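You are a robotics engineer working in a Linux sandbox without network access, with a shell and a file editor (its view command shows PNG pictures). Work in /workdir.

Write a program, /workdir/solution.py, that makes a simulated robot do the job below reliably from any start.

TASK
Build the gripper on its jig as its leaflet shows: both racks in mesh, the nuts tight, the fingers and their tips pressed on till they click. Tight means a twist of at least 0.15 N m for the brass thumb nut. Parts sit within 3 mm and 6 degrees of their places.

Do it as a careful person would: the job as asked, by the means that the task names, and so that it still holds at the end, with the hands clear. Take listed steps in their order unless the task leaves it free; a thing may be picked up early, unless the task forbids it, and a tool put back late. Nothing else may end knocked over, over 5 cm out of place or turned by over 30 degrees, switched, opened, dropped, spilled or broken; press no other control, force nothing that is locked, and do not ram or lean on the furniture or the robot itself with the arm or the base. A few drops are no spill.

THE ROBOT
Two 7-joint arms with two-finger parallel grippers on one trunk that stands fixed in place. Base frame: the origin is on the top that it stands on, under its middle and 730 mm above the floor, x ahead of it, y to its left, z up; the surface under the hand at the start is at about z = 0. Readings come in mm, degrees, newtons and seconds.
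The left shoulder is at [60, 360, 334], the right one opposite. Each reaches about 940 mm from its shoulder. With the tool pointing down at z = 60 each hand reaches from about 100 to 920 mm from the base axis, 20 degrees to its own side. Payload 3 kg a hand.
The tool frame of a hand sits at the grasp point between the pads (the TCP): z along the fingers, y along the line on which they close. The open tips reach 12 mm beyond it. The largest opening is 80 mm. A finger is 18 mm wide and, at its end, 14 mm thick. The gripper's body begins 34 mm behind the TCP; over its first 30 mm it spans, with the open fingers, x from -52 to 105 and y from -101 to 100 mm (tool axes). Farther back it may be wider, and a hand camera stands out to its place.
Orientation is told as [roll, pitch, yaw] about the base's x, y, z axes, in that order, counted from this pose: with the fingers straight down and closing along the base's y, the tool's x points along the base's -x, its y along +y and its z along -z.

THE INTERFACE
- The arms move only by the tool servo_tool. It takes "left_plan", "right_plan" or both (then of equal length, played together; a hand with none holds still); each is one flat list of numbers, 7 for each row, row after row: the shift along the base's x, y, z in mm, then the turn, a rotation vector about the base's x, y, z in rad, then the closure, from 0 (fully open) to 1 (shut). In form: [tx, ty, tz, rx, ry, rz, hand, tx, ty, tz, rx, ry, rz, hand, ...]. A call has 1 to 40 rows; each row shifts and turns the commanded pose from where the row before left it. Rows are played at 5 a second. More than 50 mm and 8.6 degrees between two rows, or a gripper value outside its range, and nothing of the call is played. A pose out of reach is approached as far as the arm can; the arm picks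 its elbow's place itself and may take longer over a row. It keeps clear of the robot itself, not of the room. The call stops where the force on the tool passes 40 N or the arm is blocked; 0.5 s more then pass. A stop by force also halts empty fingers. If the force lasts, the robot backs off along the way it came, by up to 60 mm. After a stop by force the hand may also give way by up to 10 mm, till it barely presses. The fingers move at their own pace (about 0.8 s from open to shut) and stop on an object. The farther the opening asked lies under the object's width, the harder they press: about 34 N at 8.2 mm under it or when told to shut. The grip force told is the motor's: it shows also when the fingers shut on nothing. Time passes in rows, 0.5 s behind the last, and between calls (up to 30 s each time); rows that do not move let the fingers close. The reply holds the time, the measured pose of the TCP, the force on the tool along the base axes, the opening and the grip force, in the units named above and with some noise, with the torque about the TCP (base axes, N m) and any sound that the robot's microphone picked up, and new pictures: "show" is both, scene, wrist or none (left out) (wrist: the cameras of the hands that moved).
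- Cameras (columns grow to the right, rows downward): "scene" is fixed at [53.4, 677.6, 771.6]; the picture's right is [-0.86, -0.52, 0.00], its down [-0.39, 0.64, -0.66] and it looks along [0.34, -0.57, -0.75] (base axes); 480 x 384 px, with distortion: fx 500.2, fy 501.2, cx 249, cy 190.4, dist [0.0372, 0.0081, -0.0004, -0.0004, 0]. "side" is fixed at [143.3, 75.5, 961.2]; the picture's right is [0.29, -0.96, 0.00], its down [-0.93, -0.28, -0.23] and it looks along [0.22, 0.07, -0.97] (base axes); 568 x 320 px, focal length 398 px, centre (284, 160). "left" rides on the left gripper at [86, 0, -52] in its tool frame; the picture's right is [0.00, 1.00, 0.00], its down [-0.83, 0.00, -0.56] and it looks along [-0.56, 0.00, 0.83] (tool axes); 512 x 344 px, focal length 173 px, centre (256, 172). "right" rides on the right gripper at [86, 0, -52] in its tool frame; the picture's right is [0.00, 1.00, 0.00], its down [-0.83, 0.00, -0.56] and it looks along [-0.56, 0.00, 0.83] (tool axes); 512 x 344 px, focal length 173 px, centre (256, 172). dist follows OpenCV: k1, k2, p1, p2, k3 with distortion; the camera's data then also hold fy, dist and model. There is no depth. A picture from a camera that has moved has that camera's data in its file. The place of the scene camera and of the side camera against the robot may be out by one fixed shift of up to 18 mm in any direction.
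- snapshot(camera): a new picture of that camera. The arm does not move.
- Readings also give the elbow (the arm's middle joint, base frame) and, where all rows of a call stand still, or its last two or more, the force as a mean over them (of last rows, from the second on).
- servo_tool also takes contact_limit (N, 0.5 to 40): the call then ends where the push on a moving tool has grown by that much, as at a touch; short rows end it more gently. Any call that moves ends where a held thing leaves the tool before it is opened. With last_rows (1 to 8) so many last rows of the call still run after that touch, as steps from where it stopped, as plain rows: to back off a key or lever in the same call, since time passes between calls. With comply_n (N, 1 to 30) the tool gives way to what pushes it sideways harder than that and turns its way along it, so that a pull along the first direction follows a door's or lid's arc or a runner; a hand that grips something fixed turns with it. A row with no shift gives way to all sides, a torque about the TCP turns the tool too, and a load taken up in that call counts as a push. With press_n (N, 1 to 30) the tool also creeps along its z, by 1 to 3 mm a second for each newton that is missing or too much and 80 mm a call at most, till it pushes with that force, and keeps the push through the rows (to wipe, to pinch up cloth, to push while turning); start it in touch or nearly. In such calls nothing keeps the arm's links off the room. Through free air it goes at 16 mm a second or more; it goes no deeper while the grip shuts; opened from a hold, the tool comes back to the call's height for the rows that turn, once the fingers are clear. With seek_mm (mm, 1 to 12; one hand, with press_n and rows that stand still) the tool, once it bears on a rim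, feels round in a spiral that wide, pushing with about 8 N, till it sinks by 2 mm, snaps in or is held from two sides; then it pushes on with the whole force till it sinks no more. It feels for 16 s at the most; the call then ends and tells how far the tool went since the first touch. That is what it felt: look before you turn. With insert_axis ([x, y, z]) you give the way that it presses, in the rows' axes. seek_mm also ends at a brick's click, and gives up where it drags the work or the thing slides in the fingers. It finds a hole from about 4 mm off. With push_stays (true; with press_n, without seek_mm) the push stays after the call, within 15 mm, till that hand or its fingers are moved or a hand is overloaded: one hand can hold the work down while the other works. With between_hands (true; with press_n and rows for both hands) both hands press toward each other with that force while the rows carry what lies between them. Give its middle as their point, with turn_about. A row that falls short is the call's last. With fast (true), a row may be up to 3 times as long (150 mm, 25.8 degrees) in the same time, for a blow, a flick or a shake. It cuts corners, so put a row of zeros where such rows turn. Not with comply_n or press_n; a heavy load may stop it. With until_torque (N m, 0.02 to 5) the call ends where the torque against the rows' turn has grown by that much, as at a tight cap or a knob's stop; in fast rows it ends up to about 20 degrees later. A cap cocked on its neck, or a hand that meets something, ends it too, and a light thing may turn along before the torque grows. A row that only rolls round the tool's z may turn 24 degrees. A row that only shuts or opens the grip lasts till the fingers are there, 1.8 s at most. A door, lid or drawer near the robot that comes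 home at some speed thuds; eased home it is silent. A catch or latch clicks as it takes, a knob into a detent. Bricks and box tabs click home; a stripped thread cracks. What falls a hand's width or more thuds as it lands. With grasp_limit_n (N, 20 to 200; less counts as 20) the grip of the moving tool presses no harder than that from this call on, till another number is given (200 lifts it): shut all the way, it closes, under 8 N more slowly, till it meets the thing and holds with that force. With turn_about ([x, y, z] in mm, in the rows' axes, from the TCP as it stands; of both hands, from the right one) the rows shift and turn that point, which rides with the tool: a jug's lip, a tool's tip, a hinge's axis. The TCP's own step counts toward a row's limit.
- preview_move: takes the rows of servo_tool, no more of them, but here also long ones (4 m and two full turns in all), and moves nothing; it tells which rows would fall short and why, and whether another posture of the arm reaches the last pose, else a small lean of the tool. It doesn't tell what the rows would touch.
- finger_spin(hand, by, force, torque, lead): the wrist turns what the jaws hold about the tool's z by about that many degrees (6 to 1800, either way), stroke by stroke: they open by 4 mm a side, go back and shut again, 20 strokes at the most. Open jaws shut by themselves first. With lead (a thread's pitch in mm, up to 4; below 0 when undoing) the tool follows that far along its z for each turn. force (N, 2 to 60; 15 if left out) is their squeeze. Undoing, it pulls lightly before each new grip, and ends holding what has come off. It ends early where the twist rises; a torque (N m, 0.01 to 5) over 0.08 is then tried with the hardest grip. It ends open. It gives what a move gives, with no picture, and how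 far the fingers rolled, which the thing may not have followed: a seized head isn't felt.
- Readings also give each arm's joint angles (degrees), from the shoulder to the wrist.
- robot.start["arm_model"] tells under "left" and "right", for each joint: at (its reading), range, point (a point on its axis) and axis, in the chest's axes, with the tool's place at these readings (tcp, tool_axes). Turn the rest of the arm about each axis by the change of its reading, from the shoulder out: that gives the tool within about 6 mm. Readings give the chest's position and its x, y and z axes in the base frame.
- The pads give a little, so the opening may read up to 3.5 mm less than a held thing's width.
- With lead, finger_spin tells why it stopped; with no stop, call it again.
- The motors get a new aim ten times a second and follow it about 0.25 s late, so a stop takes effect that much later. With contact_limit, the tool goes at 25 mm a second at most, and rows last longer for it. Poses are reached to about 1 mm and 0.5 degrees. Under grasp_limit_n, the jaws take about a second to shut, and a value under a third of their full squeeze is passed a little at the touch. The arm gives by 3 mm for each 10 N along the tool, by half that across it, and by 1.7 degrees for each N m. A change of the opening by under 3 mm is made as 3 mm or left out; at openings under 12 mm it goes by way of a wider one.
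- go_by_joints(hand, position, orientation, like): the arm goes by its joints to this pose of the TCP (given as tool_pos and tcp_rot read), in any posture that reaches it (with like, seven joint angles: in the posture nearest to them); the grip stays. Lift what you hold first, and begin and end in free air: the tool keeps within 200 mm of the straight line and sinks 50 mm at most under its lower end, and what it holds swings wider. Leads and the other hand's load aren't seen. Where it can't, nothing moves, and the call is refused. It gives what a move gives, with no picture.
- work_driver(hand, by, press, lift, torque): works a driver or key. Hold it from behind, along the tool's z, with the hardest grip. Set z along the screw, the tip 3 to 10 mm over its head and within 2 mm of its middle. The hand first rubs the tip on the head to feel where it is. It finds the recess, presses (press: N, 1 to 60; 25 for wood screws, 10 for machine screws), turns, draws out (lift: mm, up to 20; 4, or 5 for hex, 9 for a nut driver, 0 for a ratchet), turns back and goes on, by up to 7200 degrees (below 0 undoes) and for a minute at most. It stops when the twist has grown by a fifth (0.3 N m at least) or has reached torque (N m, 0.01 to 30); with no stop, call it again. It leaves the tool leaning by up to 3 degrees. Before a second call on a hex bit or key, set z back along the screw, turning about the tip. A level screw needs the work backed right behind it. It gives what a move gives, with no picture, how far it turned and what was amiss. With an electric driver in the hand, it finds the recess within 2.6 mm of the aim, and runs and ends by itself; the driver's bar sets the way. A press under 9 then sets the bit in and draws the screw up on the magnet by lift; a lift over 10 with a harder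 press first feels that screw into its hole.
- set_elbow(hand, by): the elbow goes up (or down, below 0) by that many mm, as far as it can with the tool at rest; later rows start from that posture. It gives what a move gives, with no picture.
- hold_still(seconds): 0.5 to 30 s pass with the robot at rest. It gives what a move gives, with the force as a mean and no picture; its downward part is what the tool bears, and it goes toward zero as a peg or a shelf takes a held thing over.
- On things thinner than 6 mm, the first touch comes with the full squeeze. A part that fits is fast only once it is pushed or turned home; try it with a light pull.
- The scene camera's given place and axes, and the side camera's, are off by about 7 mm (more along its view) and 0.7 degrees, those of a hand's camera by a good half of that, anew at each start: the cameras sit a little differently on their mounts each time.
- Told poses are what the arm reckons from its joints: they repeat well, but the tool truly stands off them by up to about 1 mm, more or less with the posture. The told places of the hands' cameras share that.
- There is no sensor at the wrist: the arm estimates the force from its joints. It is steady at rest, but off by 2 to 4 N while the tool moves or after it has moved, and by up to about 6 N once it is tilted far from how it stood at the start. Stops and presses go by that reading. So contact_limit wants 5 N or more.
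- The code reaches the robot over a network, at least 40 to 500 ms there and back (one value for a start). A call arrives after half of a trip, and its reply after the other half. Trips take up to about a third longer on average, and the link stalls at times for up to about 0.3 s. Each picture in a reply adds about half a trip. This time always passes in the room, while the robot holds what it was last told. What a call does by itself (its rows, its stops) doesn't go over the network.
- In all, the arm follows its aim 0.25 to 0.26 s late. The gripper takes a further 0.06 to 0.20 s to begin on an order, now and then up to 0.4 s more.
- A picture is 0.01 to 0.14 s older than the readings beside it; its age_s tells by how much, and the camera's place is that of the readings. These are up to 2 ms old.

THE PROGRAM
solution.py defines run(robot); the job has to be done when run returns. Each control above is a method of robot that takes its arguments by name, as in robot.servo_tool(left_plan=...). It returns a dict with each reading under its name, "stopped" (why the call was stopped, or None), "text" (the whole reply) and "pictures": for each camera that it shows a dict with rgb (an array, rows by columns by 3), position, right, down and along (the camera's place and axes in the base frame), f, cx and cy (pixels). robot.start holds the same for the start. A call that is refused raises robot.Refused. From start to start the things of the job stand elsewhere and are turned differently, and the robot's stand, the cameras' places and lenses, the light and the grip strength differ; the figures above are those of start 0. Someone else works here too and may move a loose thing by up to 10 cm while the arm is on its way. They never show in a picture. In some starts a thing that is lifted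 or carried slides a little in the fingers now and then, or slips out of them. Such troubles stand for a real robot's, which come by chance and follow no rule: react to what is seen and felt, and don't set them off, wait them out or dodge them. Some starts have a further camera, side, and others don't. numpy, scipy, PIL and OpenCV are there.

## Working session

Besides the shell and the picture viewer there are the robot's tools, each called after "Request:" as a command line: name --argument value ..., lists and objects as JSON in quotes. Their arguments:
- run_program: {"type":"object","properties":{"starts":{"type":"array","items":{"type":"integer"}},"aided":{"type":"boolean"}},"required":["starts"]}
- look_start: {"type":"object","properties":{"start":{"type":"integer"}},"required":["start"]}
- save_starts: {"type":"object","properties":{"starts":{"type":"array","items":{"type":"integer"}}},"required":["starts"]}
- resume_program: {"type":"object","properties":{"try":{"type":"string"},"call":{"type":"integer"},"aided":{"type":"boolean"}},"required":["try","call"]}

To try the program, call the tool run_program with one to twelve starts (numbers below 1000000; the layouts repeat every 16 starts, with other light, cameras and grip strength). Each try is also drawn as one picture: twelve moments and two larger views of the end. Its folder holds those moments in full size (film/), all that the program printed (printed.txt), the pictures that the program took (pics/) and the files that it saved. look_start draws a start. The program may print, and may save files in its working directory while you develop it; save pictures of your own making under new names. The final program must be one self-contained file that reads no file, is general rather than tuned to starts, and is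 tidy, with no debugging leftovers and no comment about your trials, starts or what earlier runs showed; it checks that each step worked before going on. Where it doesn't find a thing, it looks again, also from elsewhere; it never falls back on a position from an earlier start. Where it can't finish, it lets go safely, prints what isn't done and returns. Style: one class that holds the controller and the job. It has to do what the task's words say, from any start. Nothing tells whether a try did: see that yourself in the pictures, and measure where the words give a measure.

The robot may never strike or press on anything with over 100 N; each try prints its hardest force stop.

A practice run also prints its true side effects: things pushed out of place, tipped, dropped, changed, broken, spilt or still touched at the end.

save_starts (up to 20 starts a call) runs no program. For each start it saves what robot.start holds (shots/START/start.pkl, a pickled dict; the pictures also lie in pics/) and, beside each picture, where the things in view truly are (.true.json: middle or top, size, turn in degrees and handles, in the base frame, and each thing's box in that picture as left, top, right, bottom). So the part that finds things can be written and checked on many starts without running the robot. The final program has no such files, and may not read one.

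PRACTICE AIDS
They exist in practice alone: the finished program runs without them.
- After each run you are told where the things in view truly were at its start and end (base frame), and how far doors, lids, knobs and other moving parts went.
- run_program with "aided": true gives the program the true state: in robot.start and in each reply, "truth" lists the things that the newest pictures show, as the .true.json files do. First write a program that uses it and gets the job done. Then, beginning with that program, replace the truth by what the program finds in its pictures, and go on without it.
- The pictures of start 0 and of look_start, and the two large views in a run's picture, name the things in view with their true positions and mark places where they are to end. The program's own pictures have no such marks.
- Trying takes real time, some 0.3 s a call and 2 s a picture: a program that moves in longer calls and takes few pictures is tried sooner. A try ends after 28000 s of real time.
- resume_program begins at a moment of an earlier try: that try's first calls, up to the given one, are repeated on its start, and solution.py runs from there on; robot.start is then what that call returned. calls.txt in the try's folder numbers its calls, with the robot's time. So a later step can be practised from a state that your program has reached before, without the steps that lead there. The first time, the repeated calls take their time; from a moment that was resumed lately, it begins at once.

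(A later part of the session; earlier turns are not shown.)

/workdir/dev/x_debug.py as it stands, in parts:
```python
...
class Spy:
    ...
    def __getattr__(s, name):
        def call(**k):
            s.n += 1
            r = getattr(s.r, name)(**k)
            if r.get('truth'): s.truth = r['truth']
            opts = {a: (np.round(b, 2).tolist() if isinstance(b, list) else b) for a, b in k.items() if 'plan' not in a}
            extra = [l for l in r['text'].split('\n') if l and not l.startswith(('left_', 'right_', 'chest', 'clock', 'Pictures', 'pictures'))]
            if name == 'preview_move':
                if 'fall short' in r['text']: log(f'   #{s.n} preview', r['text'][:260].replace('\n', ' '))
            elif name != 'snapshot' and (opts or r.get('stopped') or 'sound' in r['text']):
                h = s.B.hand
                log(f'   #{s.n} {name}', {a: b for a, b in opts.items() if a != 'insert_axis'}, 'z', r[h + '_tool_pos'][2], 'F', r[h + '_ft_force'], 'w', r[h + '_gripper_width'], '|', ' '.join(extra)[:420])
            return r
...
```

```bash
cd /workdir; cut -c1-330 runs/014_start18/log.txt | head -150
```

```text
calibrate left [-3.11  0.6  -2.29  0.06  0.19 -0.01] jig [397.55  75.71  -0.99   0.02   0.1    0.02]
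survey missing [] #45
calibrate right [-1.53 -0.85  4.47  0.05 -0.1  -0.08] jig [396.73  75.69  -0.7   -0.     0.12   0.06]
  refit motor v21 [-0.17 -0.54 -0.13 -0.   -0.01 -0.  ] 0.8 est-true [-0.3   0.25 -0.8 ] yaw -6.0/55.0 tilt 0.0/0
   #78 servo_tool {'contact_limit': 8} z 48.3 F [-2.2, -2.1, -2.0] w 33.6 | right joints allow a turn about the tool's z of: [160.0, -230.0]
   #79 servo_tool {'contact_limit': 6} z 43.2 F [-3.8, 0.6, -0.3] w 33.6 | right joints allow a turn about the tool's z of: [160.0, -230.0]
  take True right lean 0.0 w 23.9 spot None #81
  assembly [ 0.1  -0.17  0.4   0.02 -0.05 -0.09] seat [-0. -0.  0.] 0.89
  held v24 [ 0.19 -0.54 -0.21  0.11 -0.25 -0.  ] 0.68 est-true [-0.3   0.64 -0.49] yaw -180.0/151.0 tilt 0.4/1
  assembly [-0.02  0.02 -0.01 -0.02  0.09  0.09] seat [ 0. -0. -0.] 0.89
   #92 servo_tool {'contact_limit': 6} z 66.3 F [-1.5, -0.4, -0.6] w 23.9 | right joints allow a turn about the tool's z of: [280.0, -120.0]
    sink (3, 1.2) False at [-0.2   0.36  3.32  0.08  0.1  -0.06]
   #93 servo_tool {'contact_limit': 6} z 66.1 F [-1.5, -0.5, -0.6] w 23.9 | right joints allow a turn about the tool's z of: [280.0, -120.0]
    sink (3, 2.5) False at [-0.3   0.36  3.12  0.08  0.1  -0.06]
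   #94 servo_tool {'contact_limit': 6} z 63.1 F [-1.2, -1.3, -0.7] w 23.9 | right joints allow a turn about the tool's z of: [280.0, -120.0] stopped in row 6 (right hand): the force on the tool changed by as much as was asked; the commanded pose now lies on the row's line, as far along as the tool got
    sink (-3, 1.2) True at [-0.41  0.46  0.12  0.08  0.1  -0.06]
  confirm v25 [ 0.15 -0.21 -0.05  0.25 -0.14  0.  ] 0.72 est-true [-0.98  0.2  -0.86] yaw 90.1/151.0 tilt 0.2/0
DONE motor #97 t=194.0 cpu=19
  refit housing v27 [ 0.91 -0.36  0.09  0.01 -0.02  0.16] 0.87 est-true [ 0.81  0.75 -0.42] yaw 104.7/-75.0 tilt 0.0/0
   #112 servo_tool {'contact_limit': 8} z 42.7 F [2.1, -1.4, 0.5] w 56.0 | left joints allow a turn about the tool's z of: [90.0, -330.0]
   #113 servo_tool {'contact_limit': 6} z 37.0 F [0.1, -1.3, -0.3] w 56.0 | left joints allow a turn about the tool's z of: [90.0, -330.0]
  take True left lean 0.0 w 47.3 spot None #115
  assembly [ 0.43  0.21 -0.45  0.08  0.06  0.03] seat [ 0. -0.  0.] 0.85
  held v30 [-1.83  0.72  0.63 -0.01  0.22 -0.19] 0.83 est-true [ 0.12  1.09 -0.55] yaw 90.5/90.0 tilt 0.4/0
  assembly [ 0.11  0.02 -0.07 -0.05 -0.07 -0.06] seat [ 0. -0. -0.] 0.85
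   #128 servo_tool {'contact_limit': 6} z 123.3 F [-0.2, -1.4, 2.0] w 47.3 | left joints allow a turn about the tool's z of: [290.0, -80.0]
    sink (61.5, 1.2) False at [-0.02  0.53 60.58  0.1   0.31 -0.04]
   #129 servo_tool {'contact_limit': 6} z 65.5 F [2.1, 0.5, -1.4] w 47.3 | left joints allow a turn about the tool's z of: [290.0, -120.0]
    sink (3, 2.5) False at [-0.34  0.4   2.78  0.1   0.31 -0.04]
   #130 servo_tool {'contact_limit': 6} z 63.3 F [1.5, -1.9, 0.1] w 47.3 | left joints allow a turn about the tool's z of: [300.0, -120.0] stopped in row 5 (left hand): the force on the tool changed by as much as was asked; the commanded pose now lies on the row's line, as far along as the tool got
    sink (-3, 1.2) True at [-0.17  0.49  0.58  0.1   0.21 -0.04]
  confirm v31 [-0.46 -0.19  0.16  0.06  0.72 -0.25] 0.87 est-true [ 0.22  0.54 -1.17] yaw 89.8/90.0 tilt 0.9/0
DONE housing #133 t=263.9 cpu=20
  refit guide v33 [ 0.35 -0.51  0.39 -0.   -0.   -0.09] 0.79 est-true [-0.08  0.84 -0.07] yaw 58.8/59.0 tilt 0.0/0
   #145 servo_tool {'contact_limit': 8} z 22.3 F [1.1, -1.3, -0.4] w 56.2 | left joints allow a turn about the tool's z of: [310.0, -100.0]
   #146 servo_tool {'contact_limit': 6} z 16.3 F [2.0, -0.8, -0.5] w 56.2 | left joints allow a turn about the tool's z of: [310.0, -100.0]
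  take True left lean 22.0 w 46.4 spot None #148
  assembly [ 0.07  0.67  0.06 -0.03 -0.47  0.03] seat [ 0.  0. -0.] 0.84
  held v36 [ 1.05  0.48  0.61 -0.09  0.08 -0.34] 0.79 est-true [ 0.15  1.16 -0.32] yaw 90.1/-90.0 tilt 0.6/1
  assembly [ 0.42 -0.11  1.17 -0.06 -0.43  0.03] seat [-0.  0.  0.] 0.81
   #161 servo_tool {'contact_limit': 6} z 104.5 F [1.9, -2.4, 0.7] w 46.4 | left joints allow a turn about the tool's z of: [210.0, -150.0]
    sink (26.5, 1.2) False at [-0.43 -0.06 26.41  0.09  0.03 -0.31]
   #162 servo_tool {'contact_limit': 6} z 86.6 F [1.1, -0.6, 0.4] w 46.4 | left joints allow a turn about the tool's z of: [210.0, -150.0] stopped in row 9 (left hand): the force on the tool changed by as much as was asked; the commanded pose now lies on the row's line, as far along as the tool got
    sink (3, 2.5) True at [-0.5  -0.29  8.5   0.18  0.03 -0.07]
   #163 servo_tool {'press_n': 10, 'seek_mm': 3} z 76.2 F [0.9, 0.6, 2.4] w 46.5 | left joints allow a turn about the tool's z of: [210.0, -150.0] the left tool went since the first touch: [-0.1, 0.0, -1.3] stopped in row 10 (left hand): it sank and bears again, or is held from two sides; the commanded pose is now the measured o
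    push (10,) at [-0.14 -1.07 -0.1   0.88 -2.06 -1.58]
   #164 servo_tool {'contact_limit': 6} z 76.6 F [-0.7, -2.3, -0.4] w 46.5 | left joints allow a turn about the tool's z of: [210.0, -150.0] stops so far: 1, the hardest at 40 N stopped in row 1 (left hand): the force on the tool passed its limit at 40 N (the readings are from after the stop); the commanded pose is now the measu
    sink (26.5, 1.2) True at [-0.77 -1.42  0.21  0.43 -1.96 -1.37]
  confirm v37 [ 1.03 -0.43 -0.3   0.12  0.31 -0.67] 0.79 est-true [1.   0.99 0.09] yaw 89.4/-91.0 tilt 0.5/0
DONE guide #167 t=330.1 cpu=21
  refit pinion v38 [ 0.82  0.11  0.25 -0.    0.    0.  ] 0.84 est-true [ 0.47  0.68 -0.01] yaw 30.0/-128.0 tilt 0.0/0
  study pinion v38 est-true [ 0.47  0.68 -0.01] yaw 15.4/-128.0 tilt 0.0/0
  refit pinion v40 [-0.59 -0.58 -0.37 -0.   -0.   -0.  ] 0.7 est-true [-0.12  0.1  -0.37] yaw 15.4/-128.0 tilt 0.0/0
   #182 servo_tool {'contact_limit': 8} z 29.3 F [1.7, -1.9, 0.6] w 23.6 | left joints allow a turn about the tool's z of: [290.0, -130.0] stops so far: 1, the hardest at 40 N
   #183 servo_tool {'contact_limit': 6} z 23.3 F [1.4, -2.1, -1.7] w 23.6 | left joints allow a turn about the tool's z of: [290.0, -130.0] stops so far: 1, the hardest at 40 N
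  take True left lean 0.0 w 12.7 spot None #185
  assembly [-0.45 -0.62 -0.77 -0.19  0.29 -0.06] seat [ 0.24  0.01 -0.  ] 0.56
  held v43 [ 0.01  0.08  0.17 -0.05  0.05 -0.  ] 0.79 est-true [-0.    0.08 -0.34] yaw -161.8/-125.0 tilt 0.7/1
  assembly [-0.02 -0.13 -0.08 -0.03  0.05 -0.03] seat [ 0.07 -0.06  0.  ] 0.52
   #198 servo_tool {'contact_limit': 6} z 102.9 F [1.1, -2.4, 2.8] w 12.7 | left joints allow a turn about the tool's z of: [310.0, -60.0] stops so far: 1, the hardest at 40 N
    sink (14.5, 1.2) False at [-0.34  0.41 14.56  0.32  0.04 -0.31]
   #199 servo_tool {'contact_limit': 6} z 91.4 F [0.2, 0.0, -0.9] w 12.7 | left joints allow a turn about the tool's z of: [310.0, -100.0] stops so far: 1, the hardest at 40 N
    sink (3, 2.5) False at [-0.24  0.37  3.06  0.32  0.04 -0.31]
   #200 servo_tool {'contact_limit': 6} z 88.4 F [1.9, -0.6, -0.7] w 12.7 | left joints allow a turn about the tool's z of: [310.0, -110.0] stops so far: 1, the hardest at 40 N stopped in row 6 (left hand): the force on the tool changed by as much as was asked; the commanded pose now lies on the row's line, as far along as the t
    sink (-3, 1.2) True at [-0.34  0.29  0.05  0.32  0.04 -0.31]
  confirm v44 [ 0.64  0.47  0.03 -0.02 -0.11 -0.  ] 0.82 est-true [ 0.74  0.96 -0.47] yaw 90.0/-126.0 tilt 0.7/0
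DONE pinion #203 t=387.9 cpu=24
  refit rack v46 [ 0.25 -0.07  0.02 -0.    0.01 -0.11] 0.75 est-true [-0.45  0.45  0.22] yaw 166.0/166.0 tilt 0.0/0
   #215 servo_tool {'contact_limit': 8} z 29.8 F [0.8, 1.0, 0.3] w 16.7 | left joints allow a turn about the tool's z of: [300.0, -120.0] stops so far: 1, the hardest at 40 N
   #216 servo_tool {'contact_limit': 6} z 24.4 F [1.8, 0.3, 1.0] w 16.7 | left joints allow a turn about the tool's z of: [300.0, -120.0] stops so far: 1, the hardest at 40 N
  take True left lean 7.0 w 8.0 spot None #218
  assembly [ 0.11  0.52  0.43  0.21 -0.14  0.05] seat [0.02 0.2  0.02] 0.74
  held v49 [0.97 0.72 0.26 0.11 0.4  0.15] 0.63 est-true [0.88 1.04 0.64] yaw 89.0/89.0 tilt 0.3/0
  assembly [ 0.09  0.11  0.13  0.04 -0.01  0.  ] seat [0.03 0.03 0.01] 0.72
   #231 servo_tool {'contact_limit': 6} z 96.4 F [0.5, -0.8, 0.4] w 8.0 | left joints allow a turn about the tool's z of: [200.0, -160.0] stops so far: 1, the hardest at 40 N
    sink (6.5, 1.2) False at [-0.93 -0.44  6.99 -0.13  0.05 -0.21]
   #232 servo_tool {'contact_limit': 6} z 92.4 F [0.9, 0.0, -0.8] w 8.0 | left joints allow a turn about the tool's z of: [200.0, -160.0] stops so far: 1, the hardest at 40 N
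    sink (3, 2.5) False at [-0.59 -0.12  3.03 -0.13 -0.05 -0.21]
   #233 servo_tool {'contact_limit': 6} z 89.4 F [-0.5, -0.8, 2.3] w 8.0 | left joints allow a turn about the tool's z of: [200.0, -160.0] stops so far: 1, the hardest at 40 N stopped in row 6 (left hand): the force on the tool changed by as much as was asked; the commanded pose now lies on the row's line, as far along as the to
    sink (-3, 1.2) True at [-0.74 -0.21 -0.   -0.13  0.05 -0.21]
  confirm v50 [ 0.39 -0.03  0.11 -0.05 -0.06  0.1 ] 0.73 est-true [0.76 1.2  0.05] yaw 89.5/89.0 tilt 0.3/0
DONE first rack #236 t=437.2 cpu=25
  refit rack v52 [ 0.53 -0.04  0.47 -0.01  0.   -0.29] 0.65 est-true [0.51 1.1  0.51] yaw -113.8/-114.0 tilt 0.0/0
   #248 servo_tool {'contact_limit': 8} z 30.1 F [1.8, -2.8, 1.5] w 18.1 | left joints allow a turn about the tool's z of: [190.0, -190.0] stops so far: 1, the hardest at 40 N
   #249 servo_tool {'contact_limit': 6} z 25.1 F [1.3, -0.3, 0.8] w 18.1 | left joints allow a turn about the tool's z of: [190.0, -190.0] stops so far: 1, the hardest at 40 N
  take True left lean 8.0 w 8.0 spot None #251
  assembly [ 0.03 -0.44 -0.53  0.02  0.02 -0.03] seat [0.01 0.07 0.06] 0.8
  held v55 [ 0.02  0.69  0.36 -0.    0.07  0.12] 0.76 est-true [0.49 0.87 0.19] yaw -90.7/-91.0 tilt 0.3/0
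  assembly [ 0.05 -0.    0.01  0.1  -0.03  0.01] seat [0.01 0.05 0.04] 0.77
   #264 servo_tool {'contact_limit': 6} z 95.8 F [-0.9, -0.1, 0.6] w 8.0 | left joints allow a turn about the tool's z of: [200.0, -160.0] stops so far: 1, the hardest at 40 N
    sink (6.5, 1.2) False at [-0.2  -0.44  6.51 -0.05 -0.17  0.15]
   #265 servo_tool {'contact_limit': 6} z 92.2 F [1.0, -0.4, 0.6] w 8.0 | left joints allow a turn about the tool's z of: [180.0, -160.0] stops so far: 1, the hardest at 40 N
    sink (3, 2.5) False at [-0.29 -0.36  2.91 -0.05 -0.17  0.15]
   #266 servo_tool {'contact_limit': 6} z 90.1 F [1.6, -0.6, 2.2] w 8.0 | left joints allow a turn about the tool's z of: [180.0, -160.0] stops so far: 1, the hardest at 40 N stopped in row 4 (left hand): the force on the tool changed by as much as was asked; the commanded pose now lies on the row's line, as far along as the too
    sink (-3, 1.2) True at [-0.59 -0.07  0.81 -0.05 -0.17  0.15]
  confirm v56 [-0.07 -0.25  0.1  -0.15  0.13 -0.07] 0.69 est-true [ 0.56  1.2  -0.51] yaw -90.6/-90.0 tilt 0.1/0
DONE second rack #269 t=485.8 cpu=26
  refit cover v58 [ 0.32 -0.33 -0.22  0.02  0.01 -0.07] 0.84 est-true [0.68 0.87 0.13] yaw 90.0/-90.0 tilt 0.0/0
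   #281 servo_tool {'contact_limit': 8} z 32.1 F [1.9, -0.8, 0.7] w 56.0 | left joints allow a turn about the tool's z of: [200.0, -200.0] stops so far: 1, the hardest at 40 N
   #282 servo_tool {'contact_limit': 6} z 26.1 F [-1.2, 0.4, 2.0] w 56.0 | left joints allow a turn about the tool's z of: [200.0, -200.0] stops so far: 1, the hardest at 40 N
  take True left lean 0.0 w 46.4 spot None #284
  assembly [ 0.14 -0.1  -0.04  0.05 -0.14  0.36] seat [ 0.  0. -0.] 0.72
  held v61 [-0.1   0.38  0.01  0.15 -0.01  0.09] 0.8 est-true [ 0.54  1.46 -0.3 ] yaw -89.9/-90.0 tilt 0.4/0
  assembly [-0.09  0.11 -0.09  0.03  0.03 -0.02] seat [0. 0. 0.] 0.73
   #297 servo_tool {'contact_limit': 6} z 107.7 F [0.8, -0.4, 1.1] w 46.4 | left joints allow a turn about the tool's z of: [160.0, -170.0] stops so far: 1, the hardest at 40 N
    sink (18.7, 1.2) False at [ 0.08  0.74 19.35 -0.24 -0.22  0.13]
   #298 servo_tool {'contact_limit': 6} z 91.1 F [0.6, 1.8, -0.4] w 46.4 | left joints allow a turn about the tool's z of: [200.0, -180.0] stops so far: 1, the hardest at 40 N
    sink (3, 2.5) False at [ 0.02  0.44  2.75 -0.24 -0.22  0.13]
   #299 servo_tool {'contact_limit': 6} z 89.1 F [0.7, 1.5, -0.3] w 46.4 | left joints allow a turn about the tool's z of: [200.0, -180.0] stops so far: 1, the hardest at 40 N stopped in row 5 (left hand): the force on the tool changed by as much as was asked; the commanded pose now lies on the row's line, as far along as the to
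    sink (-3, 1.2) True at [-0.28  0.37  0.75 -0.54 -0.23  0.03]
  confirm v62 [ 0.09  0.16  0.32  0.19  0.62 -0.29] 0.79 est-true [-0.12  0.72 -0.23] yaw 90.1/-90.0 tilt 0.3/0
DONE cover #302 t=535.5 cpu=27
  refit nut v64 [-0.17 -0.3  -0.31  0.   -0.   -0.  ] 0.84 est-true [-0.28  0.42 -0.54] yaw 6.0/-170.0 tilt 0.0/0
   #316 servo_tool {'contact_limit': 8} z 26.3 F [-0.5, -0.5, -0.9] w 28.9 | right joints allow a turn about the tool's z of: [100.0, -300.0] stops so far: 1, the hardest at 40 N
   #317 servo_tool {'contact_limit': 6} z 20.5 F [-3.2, 1.8, 0.3] w 28.9 | right joints allow a turn about the tool's z of: [100.0, -300.0] stops so far: 1, the hardest at 40 N
  take True right lean 0.0 w 18.6 spot None #319
  assembly [ 0.04 -0.13  0.56  0.17 -0.61  0.18] seat [ 0.  0. -0.] 0.77
  held v67 [-0.58  0.59 -0.23 -0.41 -0.1  -0.01] 0.78 est-true [-0.22  0.39 -0.49] yaw -134.7/-147.0 tilt 1.3/1
  assembly [-0.01 -0.03  0.02  0.01 -0.05  0.03] seat [0. 0. 0.] 0.77
   #332 servo_tool {'contact_limit': 6} z 109.9 F [-2.6, 1.1, -1.9] w 18.6 | right joints allow a turn about the tool's z of: [100.0, -260.0] stops so far: 1, the hardest at 40 N stopped in row 8 (right hand): the force on the tool changed by as much as was asked; the commanded pose now lies on the row's line, as far along as th
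    sink (3, 1.2) True at [-0.52 -0.07  8.88  0.25  0.01  0.12]
   #333 finger_spin {'hand': 'right', 'by': 1800, 'force': 15, 'torque': 0.25, 'lead': 1} z 106.9 F [-1.0, 0.7, -0.5] w 30.8 | stops so far: 1, the hardest at 40 N fingers rolled: 980.0 strokes: 6
   #334 finger_spin {'hand': 'right', 'by': 1800, 'force': 15, 'torque': 0.25, 'lead': 1} z 104.7 F [-3.4, -0.5, -0.6] w 29.6 | stops so far: 1, the hardest at 40 N fingers rolled: 950.0 strokes: 6
   #335 finger_spin {'hand': 'right', 'by': 1800, 'force': 15, 'torque': 0.25, 'lead': 1} z 104.5 F [-2.7, -0.4, -1.1] w 30.6 | stops so far: 1, the hardest at 40 N fingers rolled: 793.0 strokes: 7 stopped: the twist at the wrist rose to the torque asked for
  confirm v68 [ 1.29  0.93  0.2  -0.07  0.05  0.  ] 0.68 est-true [-0.07  0.68 -0.58] yaw 90.6/153.0 tilt 1.3/0
DONE first nut #338 t=786.5 cpu=29
  refit nut v70 [-0.75 -0.38  0.34  0.    0.01  0.  ] 0.87 est-true [-0.53  0.01  0.16] yaw 3.0/-33.0 tilt 0.0/0
   #347 servo_tool {'contact_limit': 8} z 22.7 F [-3.9, 1.4, -1.0] w 29.6 | right joints allow a turn about the tool's z of: [290.0, -110.0] stops so far: 1, the hardest at 40 N
   #348 servo_tool {'contact_limit': 6} z 17.0 F [-4.6, -0.1, -0.3] w 29.6 | right joints allow a turn about the tool's z of: [290.0, -110.0] stops so far: 1, the hardest at 40 N
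  take True right lean 8.0 w 18.8 spot [255. 167.] #350
   #353 servo_tool {'contact_limit': 5} z 16.7 F [-2.5, -1.0, 0.3] w 18.8 | right joints allow a turn about the tool's z of: [160.0, -220.0] stops so far: 1, the hardest at 40 N stopped in row 13 (right hand): the force on the tool changed by as much as was asked; the commanded pose now lies on the row's line, as far along as th
  refit nut v72 [ 0.24  0.51 -0.6  -0.   -0.    0.  ] 0.81 est-true [ 0.44  0.43 -0.6 ] yaw 90.0/-126.0 tilt 0.0/0
   #368 servo_tool {'contact_limit': 8} z 26.0 F [-1.8, 0.1, -1.0] w 27.0 | right joints allow a turn about the tool's z of: [70.0, -330.0] stops so far: 1, the hardest at 40 N
   #369 servo_tool {'contact_limit': 6} z 21.0 F [-2.6, 0.6, -0.6] w 27.0 | right joints allow a turn about the tool's z of: [70.0, -330.0] stops so far: 1, the hardest at 40 N
  take True right lean 0.0 w 18.6 spot None #371
  assembly [-1.02 -0.04  0.21  0.06  0.44 -0.23] seat [-0. -0. -0.] 0.76
  held v75 [-1.22  0.63 -0.54 -0.33  0.1  -0.  ] 0.82 est-true [ 0.79  0.92 -0.22] yaw -134.9/-66.0 tilt 1.2/2
  assembly [-0.11 -0.14  0.06 -0.08  0.12 -0.01] seat [ 0. -0.  0.] 0.77
   #382 servo_tool {'contact_limit': 6} z 107.9 F [0.6, 1.6, 1.4] w 18.6 | right joints allow a turn about the tool's z of: [150.0, -250.0] stops so far: 1, the hardest at 40 N stopped in row 10 (right hand): the force on the tool changed by as much as was asked; the commanded pose now lies on the row's line, as far along as the
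    sink (3, 1.2) True at [-1.04  0.89  5.1   0.02  0.22  0.04]
   #383 finger_spin {'hand': 'right', 'by': 1800, 'force': 15, 'torque': 0.25, 'lead': 1} z 104.5 F [-1.3, 0.7, -0.4] w 31.0 | stops so far: 1, the hardest at 40 N fingers rolled: 1030.0 strokes: 7
   #384 finger_spin {'hand': 'right', 'by': 1800, 'force': 15, 'torque': 0.25, 'lead': 1} z 102.3 F [-3.0, -0.2, -2.0] w 31.0 | stops so far: 1, the hardest at 40 N fingers rolled: 900.0 strokes: 6
   #385 finger_spin {'hand': 'right', 'by': 1800, 'force': 15, 'torque': 0.25, 'lead': 1} z 101.1 F [-2.2, 1.1, -1.5] w 30.8 | stops so far: 1, the hardest at 40 N fingers rolled: 279.0 strokes: 4 stopped: the twist at the wrist rose to the torque asked for
  confirm v76 [ 1.29  0.66 -0.05 -0.1   0.1   0.  ] 0.81 est-true [-0.35  0.84  0.7 ] yaw 90.4/-54.0 tilt 0.7/0
DONE second nut #388 t=1031.2 cpu=34
  refit finger v78 [ 0.97  0.63  0.12 -0.    0.   -0.03] 0.87 est-true [ 0.41  0.58 -0.36] yaw 84.5/-96.0 tilt 101.9/103
   #403 servo_tool {'contact_limit': 8} z 23.3 F [-0.4, -1.8, -0.9] w 27.4 | left joints allow a turn about the tool's z of: [240.0, -140.0] stops so far: 1, the hardest at 40 N
   #404 servo_tool {'contact_limit': 6} z 16.4 F [-1.7, 0.0, 0.3] w 27.4 | left joints allow a turn about the tool's z of: [240.0, -140.0] stops so far: 1, the hardest at 40 N
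  take True left lean 42.0 w 17.3 spot [387. 249.] #406
   #409 servo_tool {'contact_limit': 5} z 16.4 F [1.9, 0.1, 1.1] w 17.3 | left joints allow a turn about the tool's z of: [280.0, -110.0] stops so far: 1, the hardest at 40 N stopped in row 14 (left hand): the force on the tool changed by as much as was asked; the commanded pose now lies on the row's line, as far along as the to
```

```bash
cd /workdir; sed -i "s/'Pictures', 'pictures'))\]/'Pictures', 'pictures', 'left joints', 'right joints', 'stops so far'))]/; s/' '.join(extra)\[:420\]/' '.join(extra).split('; the commanded')[0].replace('the force on the tool changed by as much as was asked', 'touch')[:300]/; s/elif name != 'snapshot' and (opts or r.get('stopped') or 'sound' in r\['text'\]):/elif name != 'snapshot' and (set(opts) - {'contact_limit'} or extra):/" dev/x_debug.py; tail -n +151 runs/014_start18/log.txt | sed -E 's/(left|right) joints allow[^]]*\]//; s/stops so far: 1, the hardest at 40 N//' | cut -c1-300 | head -50
```

```text
  refit finger v80 [ 1.58  1.08  0.05 -0.    0.03  0.11] 0.84 est-true [ 0.98  0.62 -0.26] yaw -150.0/30.0 tilt 101.9/103
   #424 servo_tool {'contact_limit': 8} z 25.5 F [1.4, 1.0, 1.8] w 28.1 |  
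   #425 servo_tool {'contact_limit': 6} z 19.3 F [1.6, 0.9, 2.7] w 28.1 |  
  take True left lean 34.0 w 16.9 spot [315. 219.] #427
   #430 servo_tool {'contact_limit': 5} z 38.3 F [1.9, 0.0, 1.9] w 16.9 |   stopped in row 12 (left hand): the force on the tool changed by as much as was asked; the commanded pose now lies on the row's line, as far along as the tool got
  refit finger v82 [-0.47  1.03 -0.36  0.01 -0.    0.68] 0.85 est-true [-0.17  1.29 -0.36] yaw -149.3/31.0 tilt 0.0/0
   #445 servo_tool {'contact_limit': 8} z 36.6 F [-1.4, 0.3, -0.2] w 26.8 |  
   #446 servo_tool {'contact_limit': 6} z 30.8 F [-3.0, 1.3, 0.0] w 26.8 |  
  take True right lean 0.0 w 18.1 spot None #448
  assembly [ 0.05  0.24 -0.33  0.14  0.02 -0.24] seat [-0.09 -0.11 -0.33] 0.68
  held v85 [-0.6   0.05 -0.45  0.19  0.04  0.03] 0.81 est-true [-0.69  1.09  0.48] yaw -90.7/89.0 tilt 0.6/1
  assembly [ 0.03 -0.15 -0.02 -0.03  0.08 -0.  ] seat [ 0.04 -0.05 -0.15] 0.64
   #461 servo_tool {'contact_limit': 6} z 124.0 F [-3.8, -0.2, 0.6] w 18.1 |  
    sink (10, 1.2) False at [-0.09  0.11  9.95  0.17  0.23  0.17]
   #462 servo_tool {'contact_limit': 6} z 117.0 F [-0.7, -0.7, -0.8] w 18.1 |  
    sink (3, 2.5) False at [-0.14  0.46  2.95  0.17  0.23  0.17]
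   #463 servo_tool {'contact_limit': 6} z 116.7 F [-2.9, 0.0, 1.3] w 18.1 |   stopped in row 3 (right hand): the force on the tool changed by as much as was asked; the commanded pose now lies on the row's line, as far along as the tool got
    sink (-3, 1.2) True at [-0.34  0.55  2.65  0.17  0.23  0.17]
   #464 servo_tool {'press_n': 28} z 115.1 F [-10.8, -8.0, 28.1] w 18.1 |  heard: snap 
    push (28,) at [-1.18  0.08  1.14  0.47  0.03  0.08]
  confirm v86 [-1.19  1.92  0.09  0.44 -1.3   0.49] 0.5 est-true [-0.22  0.83 -1.8 ] yaw -90.4/89.0 tilt 1.9/3
DONE first finger #467 t=1193.2 cpu=43
  refit finger v88 [ 1.57 -0.02 -0.03 -0.01 -0.01  0.7 ] 0.84 est-true [ 1.76  0.19 -0.74] yaw -17.4/163.0 tilt 101.9/103
   #482 servo_tool {'contact_limit': 8} z 23.6 F [1.3, 0.3, 1.2] w 27.9 |  
   #483 servo_tool {'contact_limit': 6} z 16.9 F [0.0, -2.1, -0.6] w 27.9 |  
  take True left lean 27.0 w 16.9 spot [309. -77.] #485
   #486 preview left hand would fall short: row 8, 9, 10 (row 8: the arm would meet the robot's body; short by 12.0 mm and 16.0 degrees; no clear posture reaches the last pose from here; it does with the tool turned by [-13.0, 7.0, 0.0] degrees about the base axes)
   #487 preview left hand would fall short: row 8, 9, 10 (row 8: the arm would meet the robot's body; short by 9.0 mm and 12.0 degrees; no clear posture reaches the last pose from here; it does with the tool turned by [-13.0, 7.0, 0.0] degrees about the base axes)
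   #488 preview left hand would fall short: row 8, 9, 10 (row 8: the arm would meet the robot's body; short by 6.0 mm and 3.0 degrees; no clear posture reaches the last pose from here; it does with the tool turned by [-13.0, 7.0, 0.0] degrees about the base axes)
   #489 preview left hand would fall short: row 8, 9, 10 (row 8: the arm would meet the robot's body; short by 7.0 mm and 2.0 degrees; no clear posture reaches the last pose from here; it does with the tool turned by [-13.0, 7.0, 0.0] degrees about the base axes)
Traceback (most recent call last):
  File "solution.py", line 1420, in run
    try: B.build()
         ~~~~~~~^^
  File "solution.py", line 1350, in build
    self.do_step(name, kind, self.built[seat], offset)
    ~~~~~~~~~~~~^^^^^^^^^^^^^^^^^^^^^^^^^^^^^^^^^^^^^^
  File "solution.py", line 1386, in g
    r = f(self, *a, **k); after(self, r, before, *a, **k); return r
  File "solution.py", line 1342, in do_step
    raise Trouble('no way on with the %s' % kind.name)
<run_path>.Trouble: no way on with the finger
```

View /workdir/runs/014_start18/film.png

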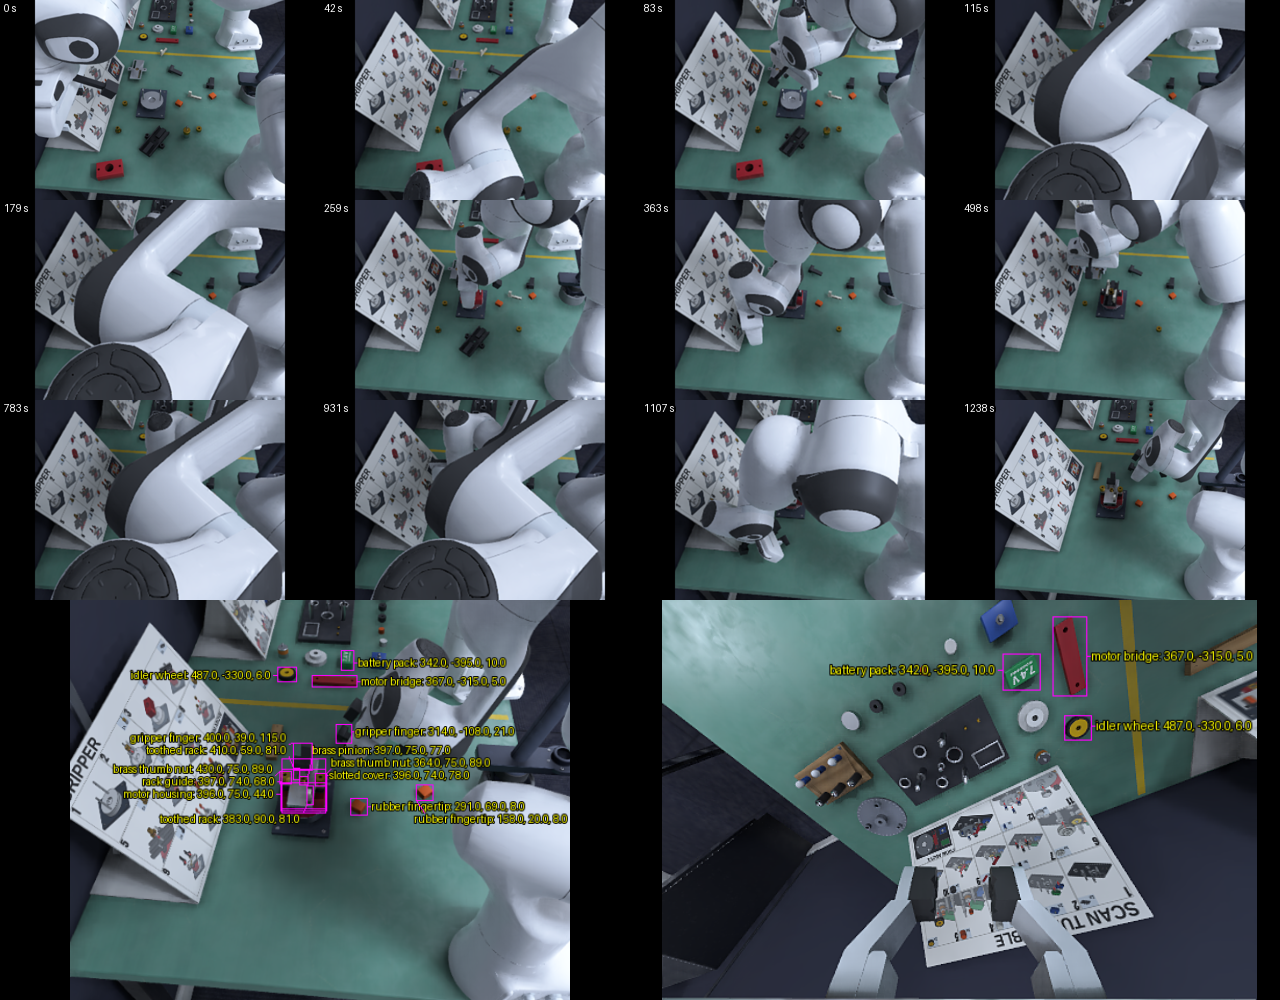

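```bash
cd /workdir/dev; wc -l *.py; cat build.sh; cat a_geom.py b_parts.py
```

```text
   162 a_geom.py
    48 b_parts.py
    30 base.py
   144 c_search.py
   136 c_vision.py
   184 d_arm.py
    96 d_kinds.py
   287 e_motion.py
   298 f_job.py
    27 lab.py
     7 m1.py
    11 m10.py
    12 m11.py
     8 m12.py
    20 m13.py
    27 m14.py
    15 m2.py
    14 m3.py
    10 m4.py
    13 m5.py
    20 m6.py
    10 m7.py
    15 m8.py
    11 m9.py
    98 meas.py
    28 mods.py
    12 mont.py
     7 sv.py
     5 t1.py
    30 t2.py
    16 t3.py
    15 t4.py
    23 t5.py
    25 t6.py
    15 t7.py
    14 t8.py
    35 x_collect.py
    66 x_debug.py
    21 x_probe.py
    15 x_survey.py
  2030 total
#!/bin/sh
cd /workdir/dev; cat a_geom.py b_parts.py c_vision.py c_search.py d_arm.py d_kinds.py "$@" > ../solution.py
from functools import lru_cache
from itertools import product
from types import SimpleNamespace

import cv2
import numpy as np
from scipy.linalg import block_diag
from scipy.ndimage import grey_dilation
from scipy.spatial import ConvexHull
from scipy.spatial.transform import Rotation

EX, EY, EZ = np.eye(3)


# ---------------------------------------------------------------- poses (4 x 4, mm)

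def pose(position=(0, 0, 0), rotation=np.eye(3)):
    result = np.eye(4)
    result[:3, :3], result[:3, 3] = rotation, position
    return result


def turn(axis, degrees):
    return pose(rotation=Rotation.from_rotvec(np.radians(degrees) * unit(axis)).as_matrix())


def shift(x, y, z):
    return pose((x, y, z))


def inverse(p):
    return pose(-p[:3, :3].T @ p[:3, 3], p[:3, :3].T)


def apply(p, points):
    return np.asarray(points, float) @ p[:3, :3].T + p[:3, 3]


def unit(v):
    v = np.asarray(v, float)
    return v / (np.linalg.norm(v, axis=-1, keepdims=True) + 1e-12)


def rotvec(matrix):
    return Rotation.from_matrix(matrix[:3, :3]).as_rotvec()


def nudged(p, step):
    """The pose shifted by step[:3] and turned about its own origin by step[3:], in outer axes."""
    return pose(p[:3, 3] + step[:3], Rotation.from_rotvec(step[3:]).as_matrix() @ p[:3, :3])


def difference(a, b):
    """The step that nudges pose a onto pose b."""
    return np.r_[b[:3, 3] - a[:3, 3], rotvec(b[:3, :3] @ a[:3, :3].T)]


# ---------------------------------------------------------------- solids

def prism(outline, z0, z1, top=None, cut=False):
    low = np.c_[outline, np.full(len(outline), z0)].astype(float)
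    high = np.c_[outline if top is None else top, np.full(len(outline), z1)].astype(float)
    edges = [(ring[i - 1], ring[i]) for ring in (low, high) for i in range(len(ring))]
    return SimpleNamespace(corners=np.r_[low, high], edges=edges + list(zip(low, high)), cut=cut, round=None)


def rectangle(x0, x1, y0, y1):
    return [(x0, y0), (x1, y0), (x1, y1), (x0, y1)]


def box(x0, x1, y0, y1, z0, z1, cut=False):
    return prism(rectangle(x0, x1, y0, y1), z0, z1, cut=cut)


def rod(x, y, radius, z0, z1, top=None, cut=False):
    top = radius if top is None else top
    angles = np.linspace(0, 2 * np.pi, 16 if radius < 15 else 40, endpoint=False)
    circle = np.c_[np.cos(angles), np.sin(angles)]
    solid = prism([x, y] + radius * circle, z0, z1, [x, y] + top * circle, cut)
    solid.edges, solid.round = [], (x, y, radius, top, z0, z1)
    return solid


def edgeless(solid):
    """The solid as a stand-in for something ragged: it takes up room, but has no edges to look for."""
    solid.edges, solid.round = [], None
    return solid


def edge_samples(solids, spacing):
    points, tangents = [], []
    for solid in solids:
        for a, b in solid.edges:
            count = max(1, int(np.linalg.norm(b - a) / spacing + 0.3))
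            points += [a + (b - a) * (i + 0.5) / count for i in range(count)]
            tangents += [unit(b - a)] * count
        if solid.round:
            x, y, r0, r1, z0, z1 = solid.round
            for radius, z in ((r0, z0), (r1, z1)):
                for a in np.linspace(0, 2 * np.pi, 4 * max(2, int(1.6 * radius / spacing + 0.4)), endpoint=False):
                    points.append([x + radius * np.cos(a), y + radius * np.sin(a), z])
                    tangents.append([-np.sin(a), np.cos(a), 0])
    return np.array(points), np.array(tangents)


def body(solids, spacing=2.0):
    """A rigid body made of convex solids, some of them cut out, with points along its creases."""
    planes = [np.unique(np.round(ConvexHull(s.corners).equations, 5), axis=0) for s in solids]
    for plane, solid in zip(planes, solids):
        plane[:, 3] -= 0.02 if solid.cut else 0.005
    corners = np.concatenate([s.corners for s in solids if not s.cut])
    b = SimpleNamespace(planes=np.concatenate(planes), first=np.cumsum([0] + [len(p) for p in planes[:-1]]),
                        cut=np.array([s.cut for s in solids]), hull=corners[ConvexHull(corners).vertices],
                        rounds=[s.round for s in solids if s.round and not s.cut], spacing=spacing, solids=solids,
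                        pieces=[(plane, s.corners) for plane, s in zip(planes, solids) if not s.cut])
    b.alone = [(b, np.eye(4))]
    b.middle = (corners.min(0) + corners.max(0)) / 2
    b.radius = np.linalg.norm(corners - b.middle, axis=1).max()
    points, tangents = edge_samples(solids, spacing)
    across = unit(np.cross(tangents, np.where(np.abs(tangents[:, 2:]) > 0.9, EX, EZ)))
    other = np.cross(tangents, across)
    filled = sum(depth_outside(b, points + 0.45 * (np.cos(a) * across + np.sin(a) * other)) < 0
                 for a in (np.arange(12) + 0.5) * np.pi / 6)
    b.crease = filled % 6 > 0
    b.points, b.tangents = points[b.crease], tangents[b.crease]
    return b


def depth_outside(b, points):
    """Roughly the signed distance of points from a body, never more than the true one."""
    each = np.maximum.reduceat(points @ b.planes[:, :3].T + b.planes[:, 3], b.first, axis=1)
    distance = each[:, ~b.cut].min(1)
    return np.maximum(distance, -each[:, b.cut].min(1)) if b.cut.any() else distance


def first_hit(b, eye, rays):
    """How far along each ray (as a multiple of it) the body begins; inf where it is missed."""
    slope = rays @ b.planes[:, :3].T
    slope[np.abs(slope) < 1e-9] = 1e-9
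    t = -(b.planes[:, :3] @ eye + b.planes[:, 3]) / slope
    enter = np.maximum.reduceat(np.where(slope < 0, t, 0), b.first, axis=1)
    leave = np.minimum.reduceat(np.where(slope > 0, t, np.inf), b.first, axis=1)
    hit = enter[:, ~b.cut]
    for k in np.flatnonzero(b.cut):
        hit = np.where((hit >= enter[:, k, None]) & (hit < leave[:, k, None]), leave[:, k, None], hit)
    return np.where(hit < leave[:, ~b.cut], hit, np.inf).min(1)


def outline_of_rounds(b, eye):
    points, tangents = [np.zeros((0, 3))], [np.zeros((0, 3))]
    for x, y, r0, r1, z0, z1 in b.rounds:
        offset = eye[:2] - [x, y]
        count = int((z1 - z0) / b.spacing)
        reach = (r0 + (r1 - r0) * (eye[2] - z0) / (z1 - z0)) / (np.linalg.norm(offset) + 1e-9)
        if count and abs(reach) < 0.9:
            along = (np.arange(count)[:, None] + 0.5) / count
            for side in (-1, 1):
                a = np.arctan2(offset[1], offset[0]) + side * np.arccos(reach)
                low, high = (np.array([x + r * np.cos(a), y + r * np.sin(a), z]) for r, z in ((r0, z0), (r1, z1)))
                points.append(low + along * (high - low))
                tangents.append(np.tile(unit(high - low), (count, 1)))
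    return np.concatenate(points), np.concatenate(tangents)


# ---------------------------------------------------------------- the robot's and the bench's shapes (mm)

SIDES = {'left': 1, 'right': -1}
DOWN = pose(rotation=np.diag([-1.0, 1, -1]))
FINGER_BOXES = [((-9, 0, -6), (9, 14.5, 12)), ((-10.5, 4, -16), (10.5, 21, -6)), ((-10.5, 4, -36), (10.5, 27, -16))]
HAND_BOXES = [((-27, -103, -50), (27, 103, -32.5)), ((-53, -103, -128), (35, 103, -43)),
              ((69, -18, -85), (101, 18, -49)), ((35, -12, -128), (106, 12, -58))]
WRIST_RADIUS = 62
JAW = body([box(-10, 10, -0.5, 16, -7, 13),
            prism(rectangle(-11.5, 11.5, 10, 30), -24, -6, rectangle(-10.5, 10.5, 5, 18)),
            box(-11.5, 11.5, 4, 30, -40, -22)], 50)
PALM = body([box(-30, 30, -110, 110, -90, -32)], 200)
FOOT = np.array([(-90, -70), (60, -97), (110, -55), (132, 0), (110, 55), (60, 97), (-90, 70)])
TRUNK = body([rod(10, 0, 52, 0, 62), box(-110, 74, -29, 29, 85, 130), rod(5, 0, 24, 130, 700)]
             + [solid for y in (-360, 360) for solid in (rod(60, y, 72, 0, 400), prism(FOOT + [0, y], 0, 25))], 500)
LEAFLET = body([prism(rectangle(0, 193, -210, 210), 0, 262, rectangle(183, 193, -210, 210))], 12)
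NEIGHBOUR = body([box(-500, 500, -900, -440, 0, 110), box(150, 500, -900, -430, 0, 265)], 2000)
BLOCK_HEIGHT = 12
CELL, MAP_CORNER, MAP_SIZE = 2.0, np.array([-200.0, -800]), (560, 880)

JIG = body([box(-70, 70, -55, 55, 0, 7.8), rod(0, 0, 44.3, 7.8, 26), rod(0, 0, 13.05, 20, 26, cut=True)]
           + [rod(0, y, 2.85, 26, 90.5) for y in (-33, 33)]
           + [rod(x, y, 4, 7.8, 8.2) for x in (-59.5, 59.5) for y in (-44.5, 44.5)], 3)


# ---------------------------------------------------------------- the parts, each with its origin at its foot

PITCH = 2 * np.pi
BOTH = (-1, 1)
MOTOR = body([rod(0, 0, 12, 0, 24.8), rod(0, 0, 12.45, 24.8, 39.3), rod(0, 0, 3, 39.3, 62.5)])
HOUSING = body([box(-23.3, 23.3, -40.2, 40.2, 0, 35), rod(0, 0, 13.2, 0, 35, cut=True)]
               + [rod(0, 33 * s, 3.43, 0, 35, cut=True) for s in BOTH], 2.5)
GUIDE = body([box(-57.9, 57.9, -23.5, 23.5, 0, 4), box(-9, 9, -40.5, 40.5, 0, 4), rod(0, 0, 3.5, 0, 4, cut=True)]
             + [solid for s in BOTH for solid in (box(-57.9, 57.9, *sorted((19.7 * s, 23.5 * s)), 4, 13.4),
                                                  box(*sorted((15 * s, 57.9 * s)), -7.6, 7.6, 4, 13.4),
                                                  rod(0, 33 * s, 7.75, 4, 14), rod(0, 33 * s, 3.46, 0, 14, cut=True))], 3)
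PINION = body([edgeless(rod(0, 0, 10.5, 0, 9.3)), rod(0, 0, 7.05, 9, 23.6), rod(0, 0, 3.2, 9, 23.6, cut=True)], 1.6)
RACK = body([box(-28.3, 28.3, -5.5, 1.35, 0, 9.5), box(-26.4, -14.3, -5.45, 2.7, 9.5, 30.4),
             prism(rectangle(-26.4, -14.3, -5.45, 2.7), 30.4, 31.7, rectangle(-25.2, -15.5, -4.25, 1.5))]
            + [prism(np.array([(-2.2, 1.35), (-0.8, 5.5), (0.8, 5.5), (2.2, 1.35)]) + [i * PITCH, 0], 4, 5.7) for i in range(-3, 5)])
COVER = body([box(-57.9, 57.9, -23.45, 23.45, 0, 6), box(-9, 9, -40.8, 40.8, 0, 6), rod(0, 0, 7.7, 0, 6, cut=True)]
             + [solid for s in BOTH for solid in (box(*sorted((4.4 * s, 52.75 * s)), *sorted((10.5 * s, 19.5 * s)), 0, 6, True),
                                                  rod(0, 33 * s, 3.25, 0, 6, cut=True))], 3)
NUT = body([rod(0, 0, 7, 0, 3.3), rod(0, 0, 9.85, 3.3, 15.9), rod(0, 0, 3.25, 0, 15.9, cut=True)], 1.6)
FINGER = body([box(-9, 9, -24.8, 7.4, 0, 15.9), box(-8.55, -0.55, -24, -5.9, 15.9, 61.3), box(-6.3, 6.3, -4.3, 4.3, 0, 13, True)])
TIP = body([box(-6.7, 6.7, -12.1, 12.1, 0.2, 21.7), box(-4.35, 4.35, -9.35, 9.35, 0, 17, True)], 1.6)
```

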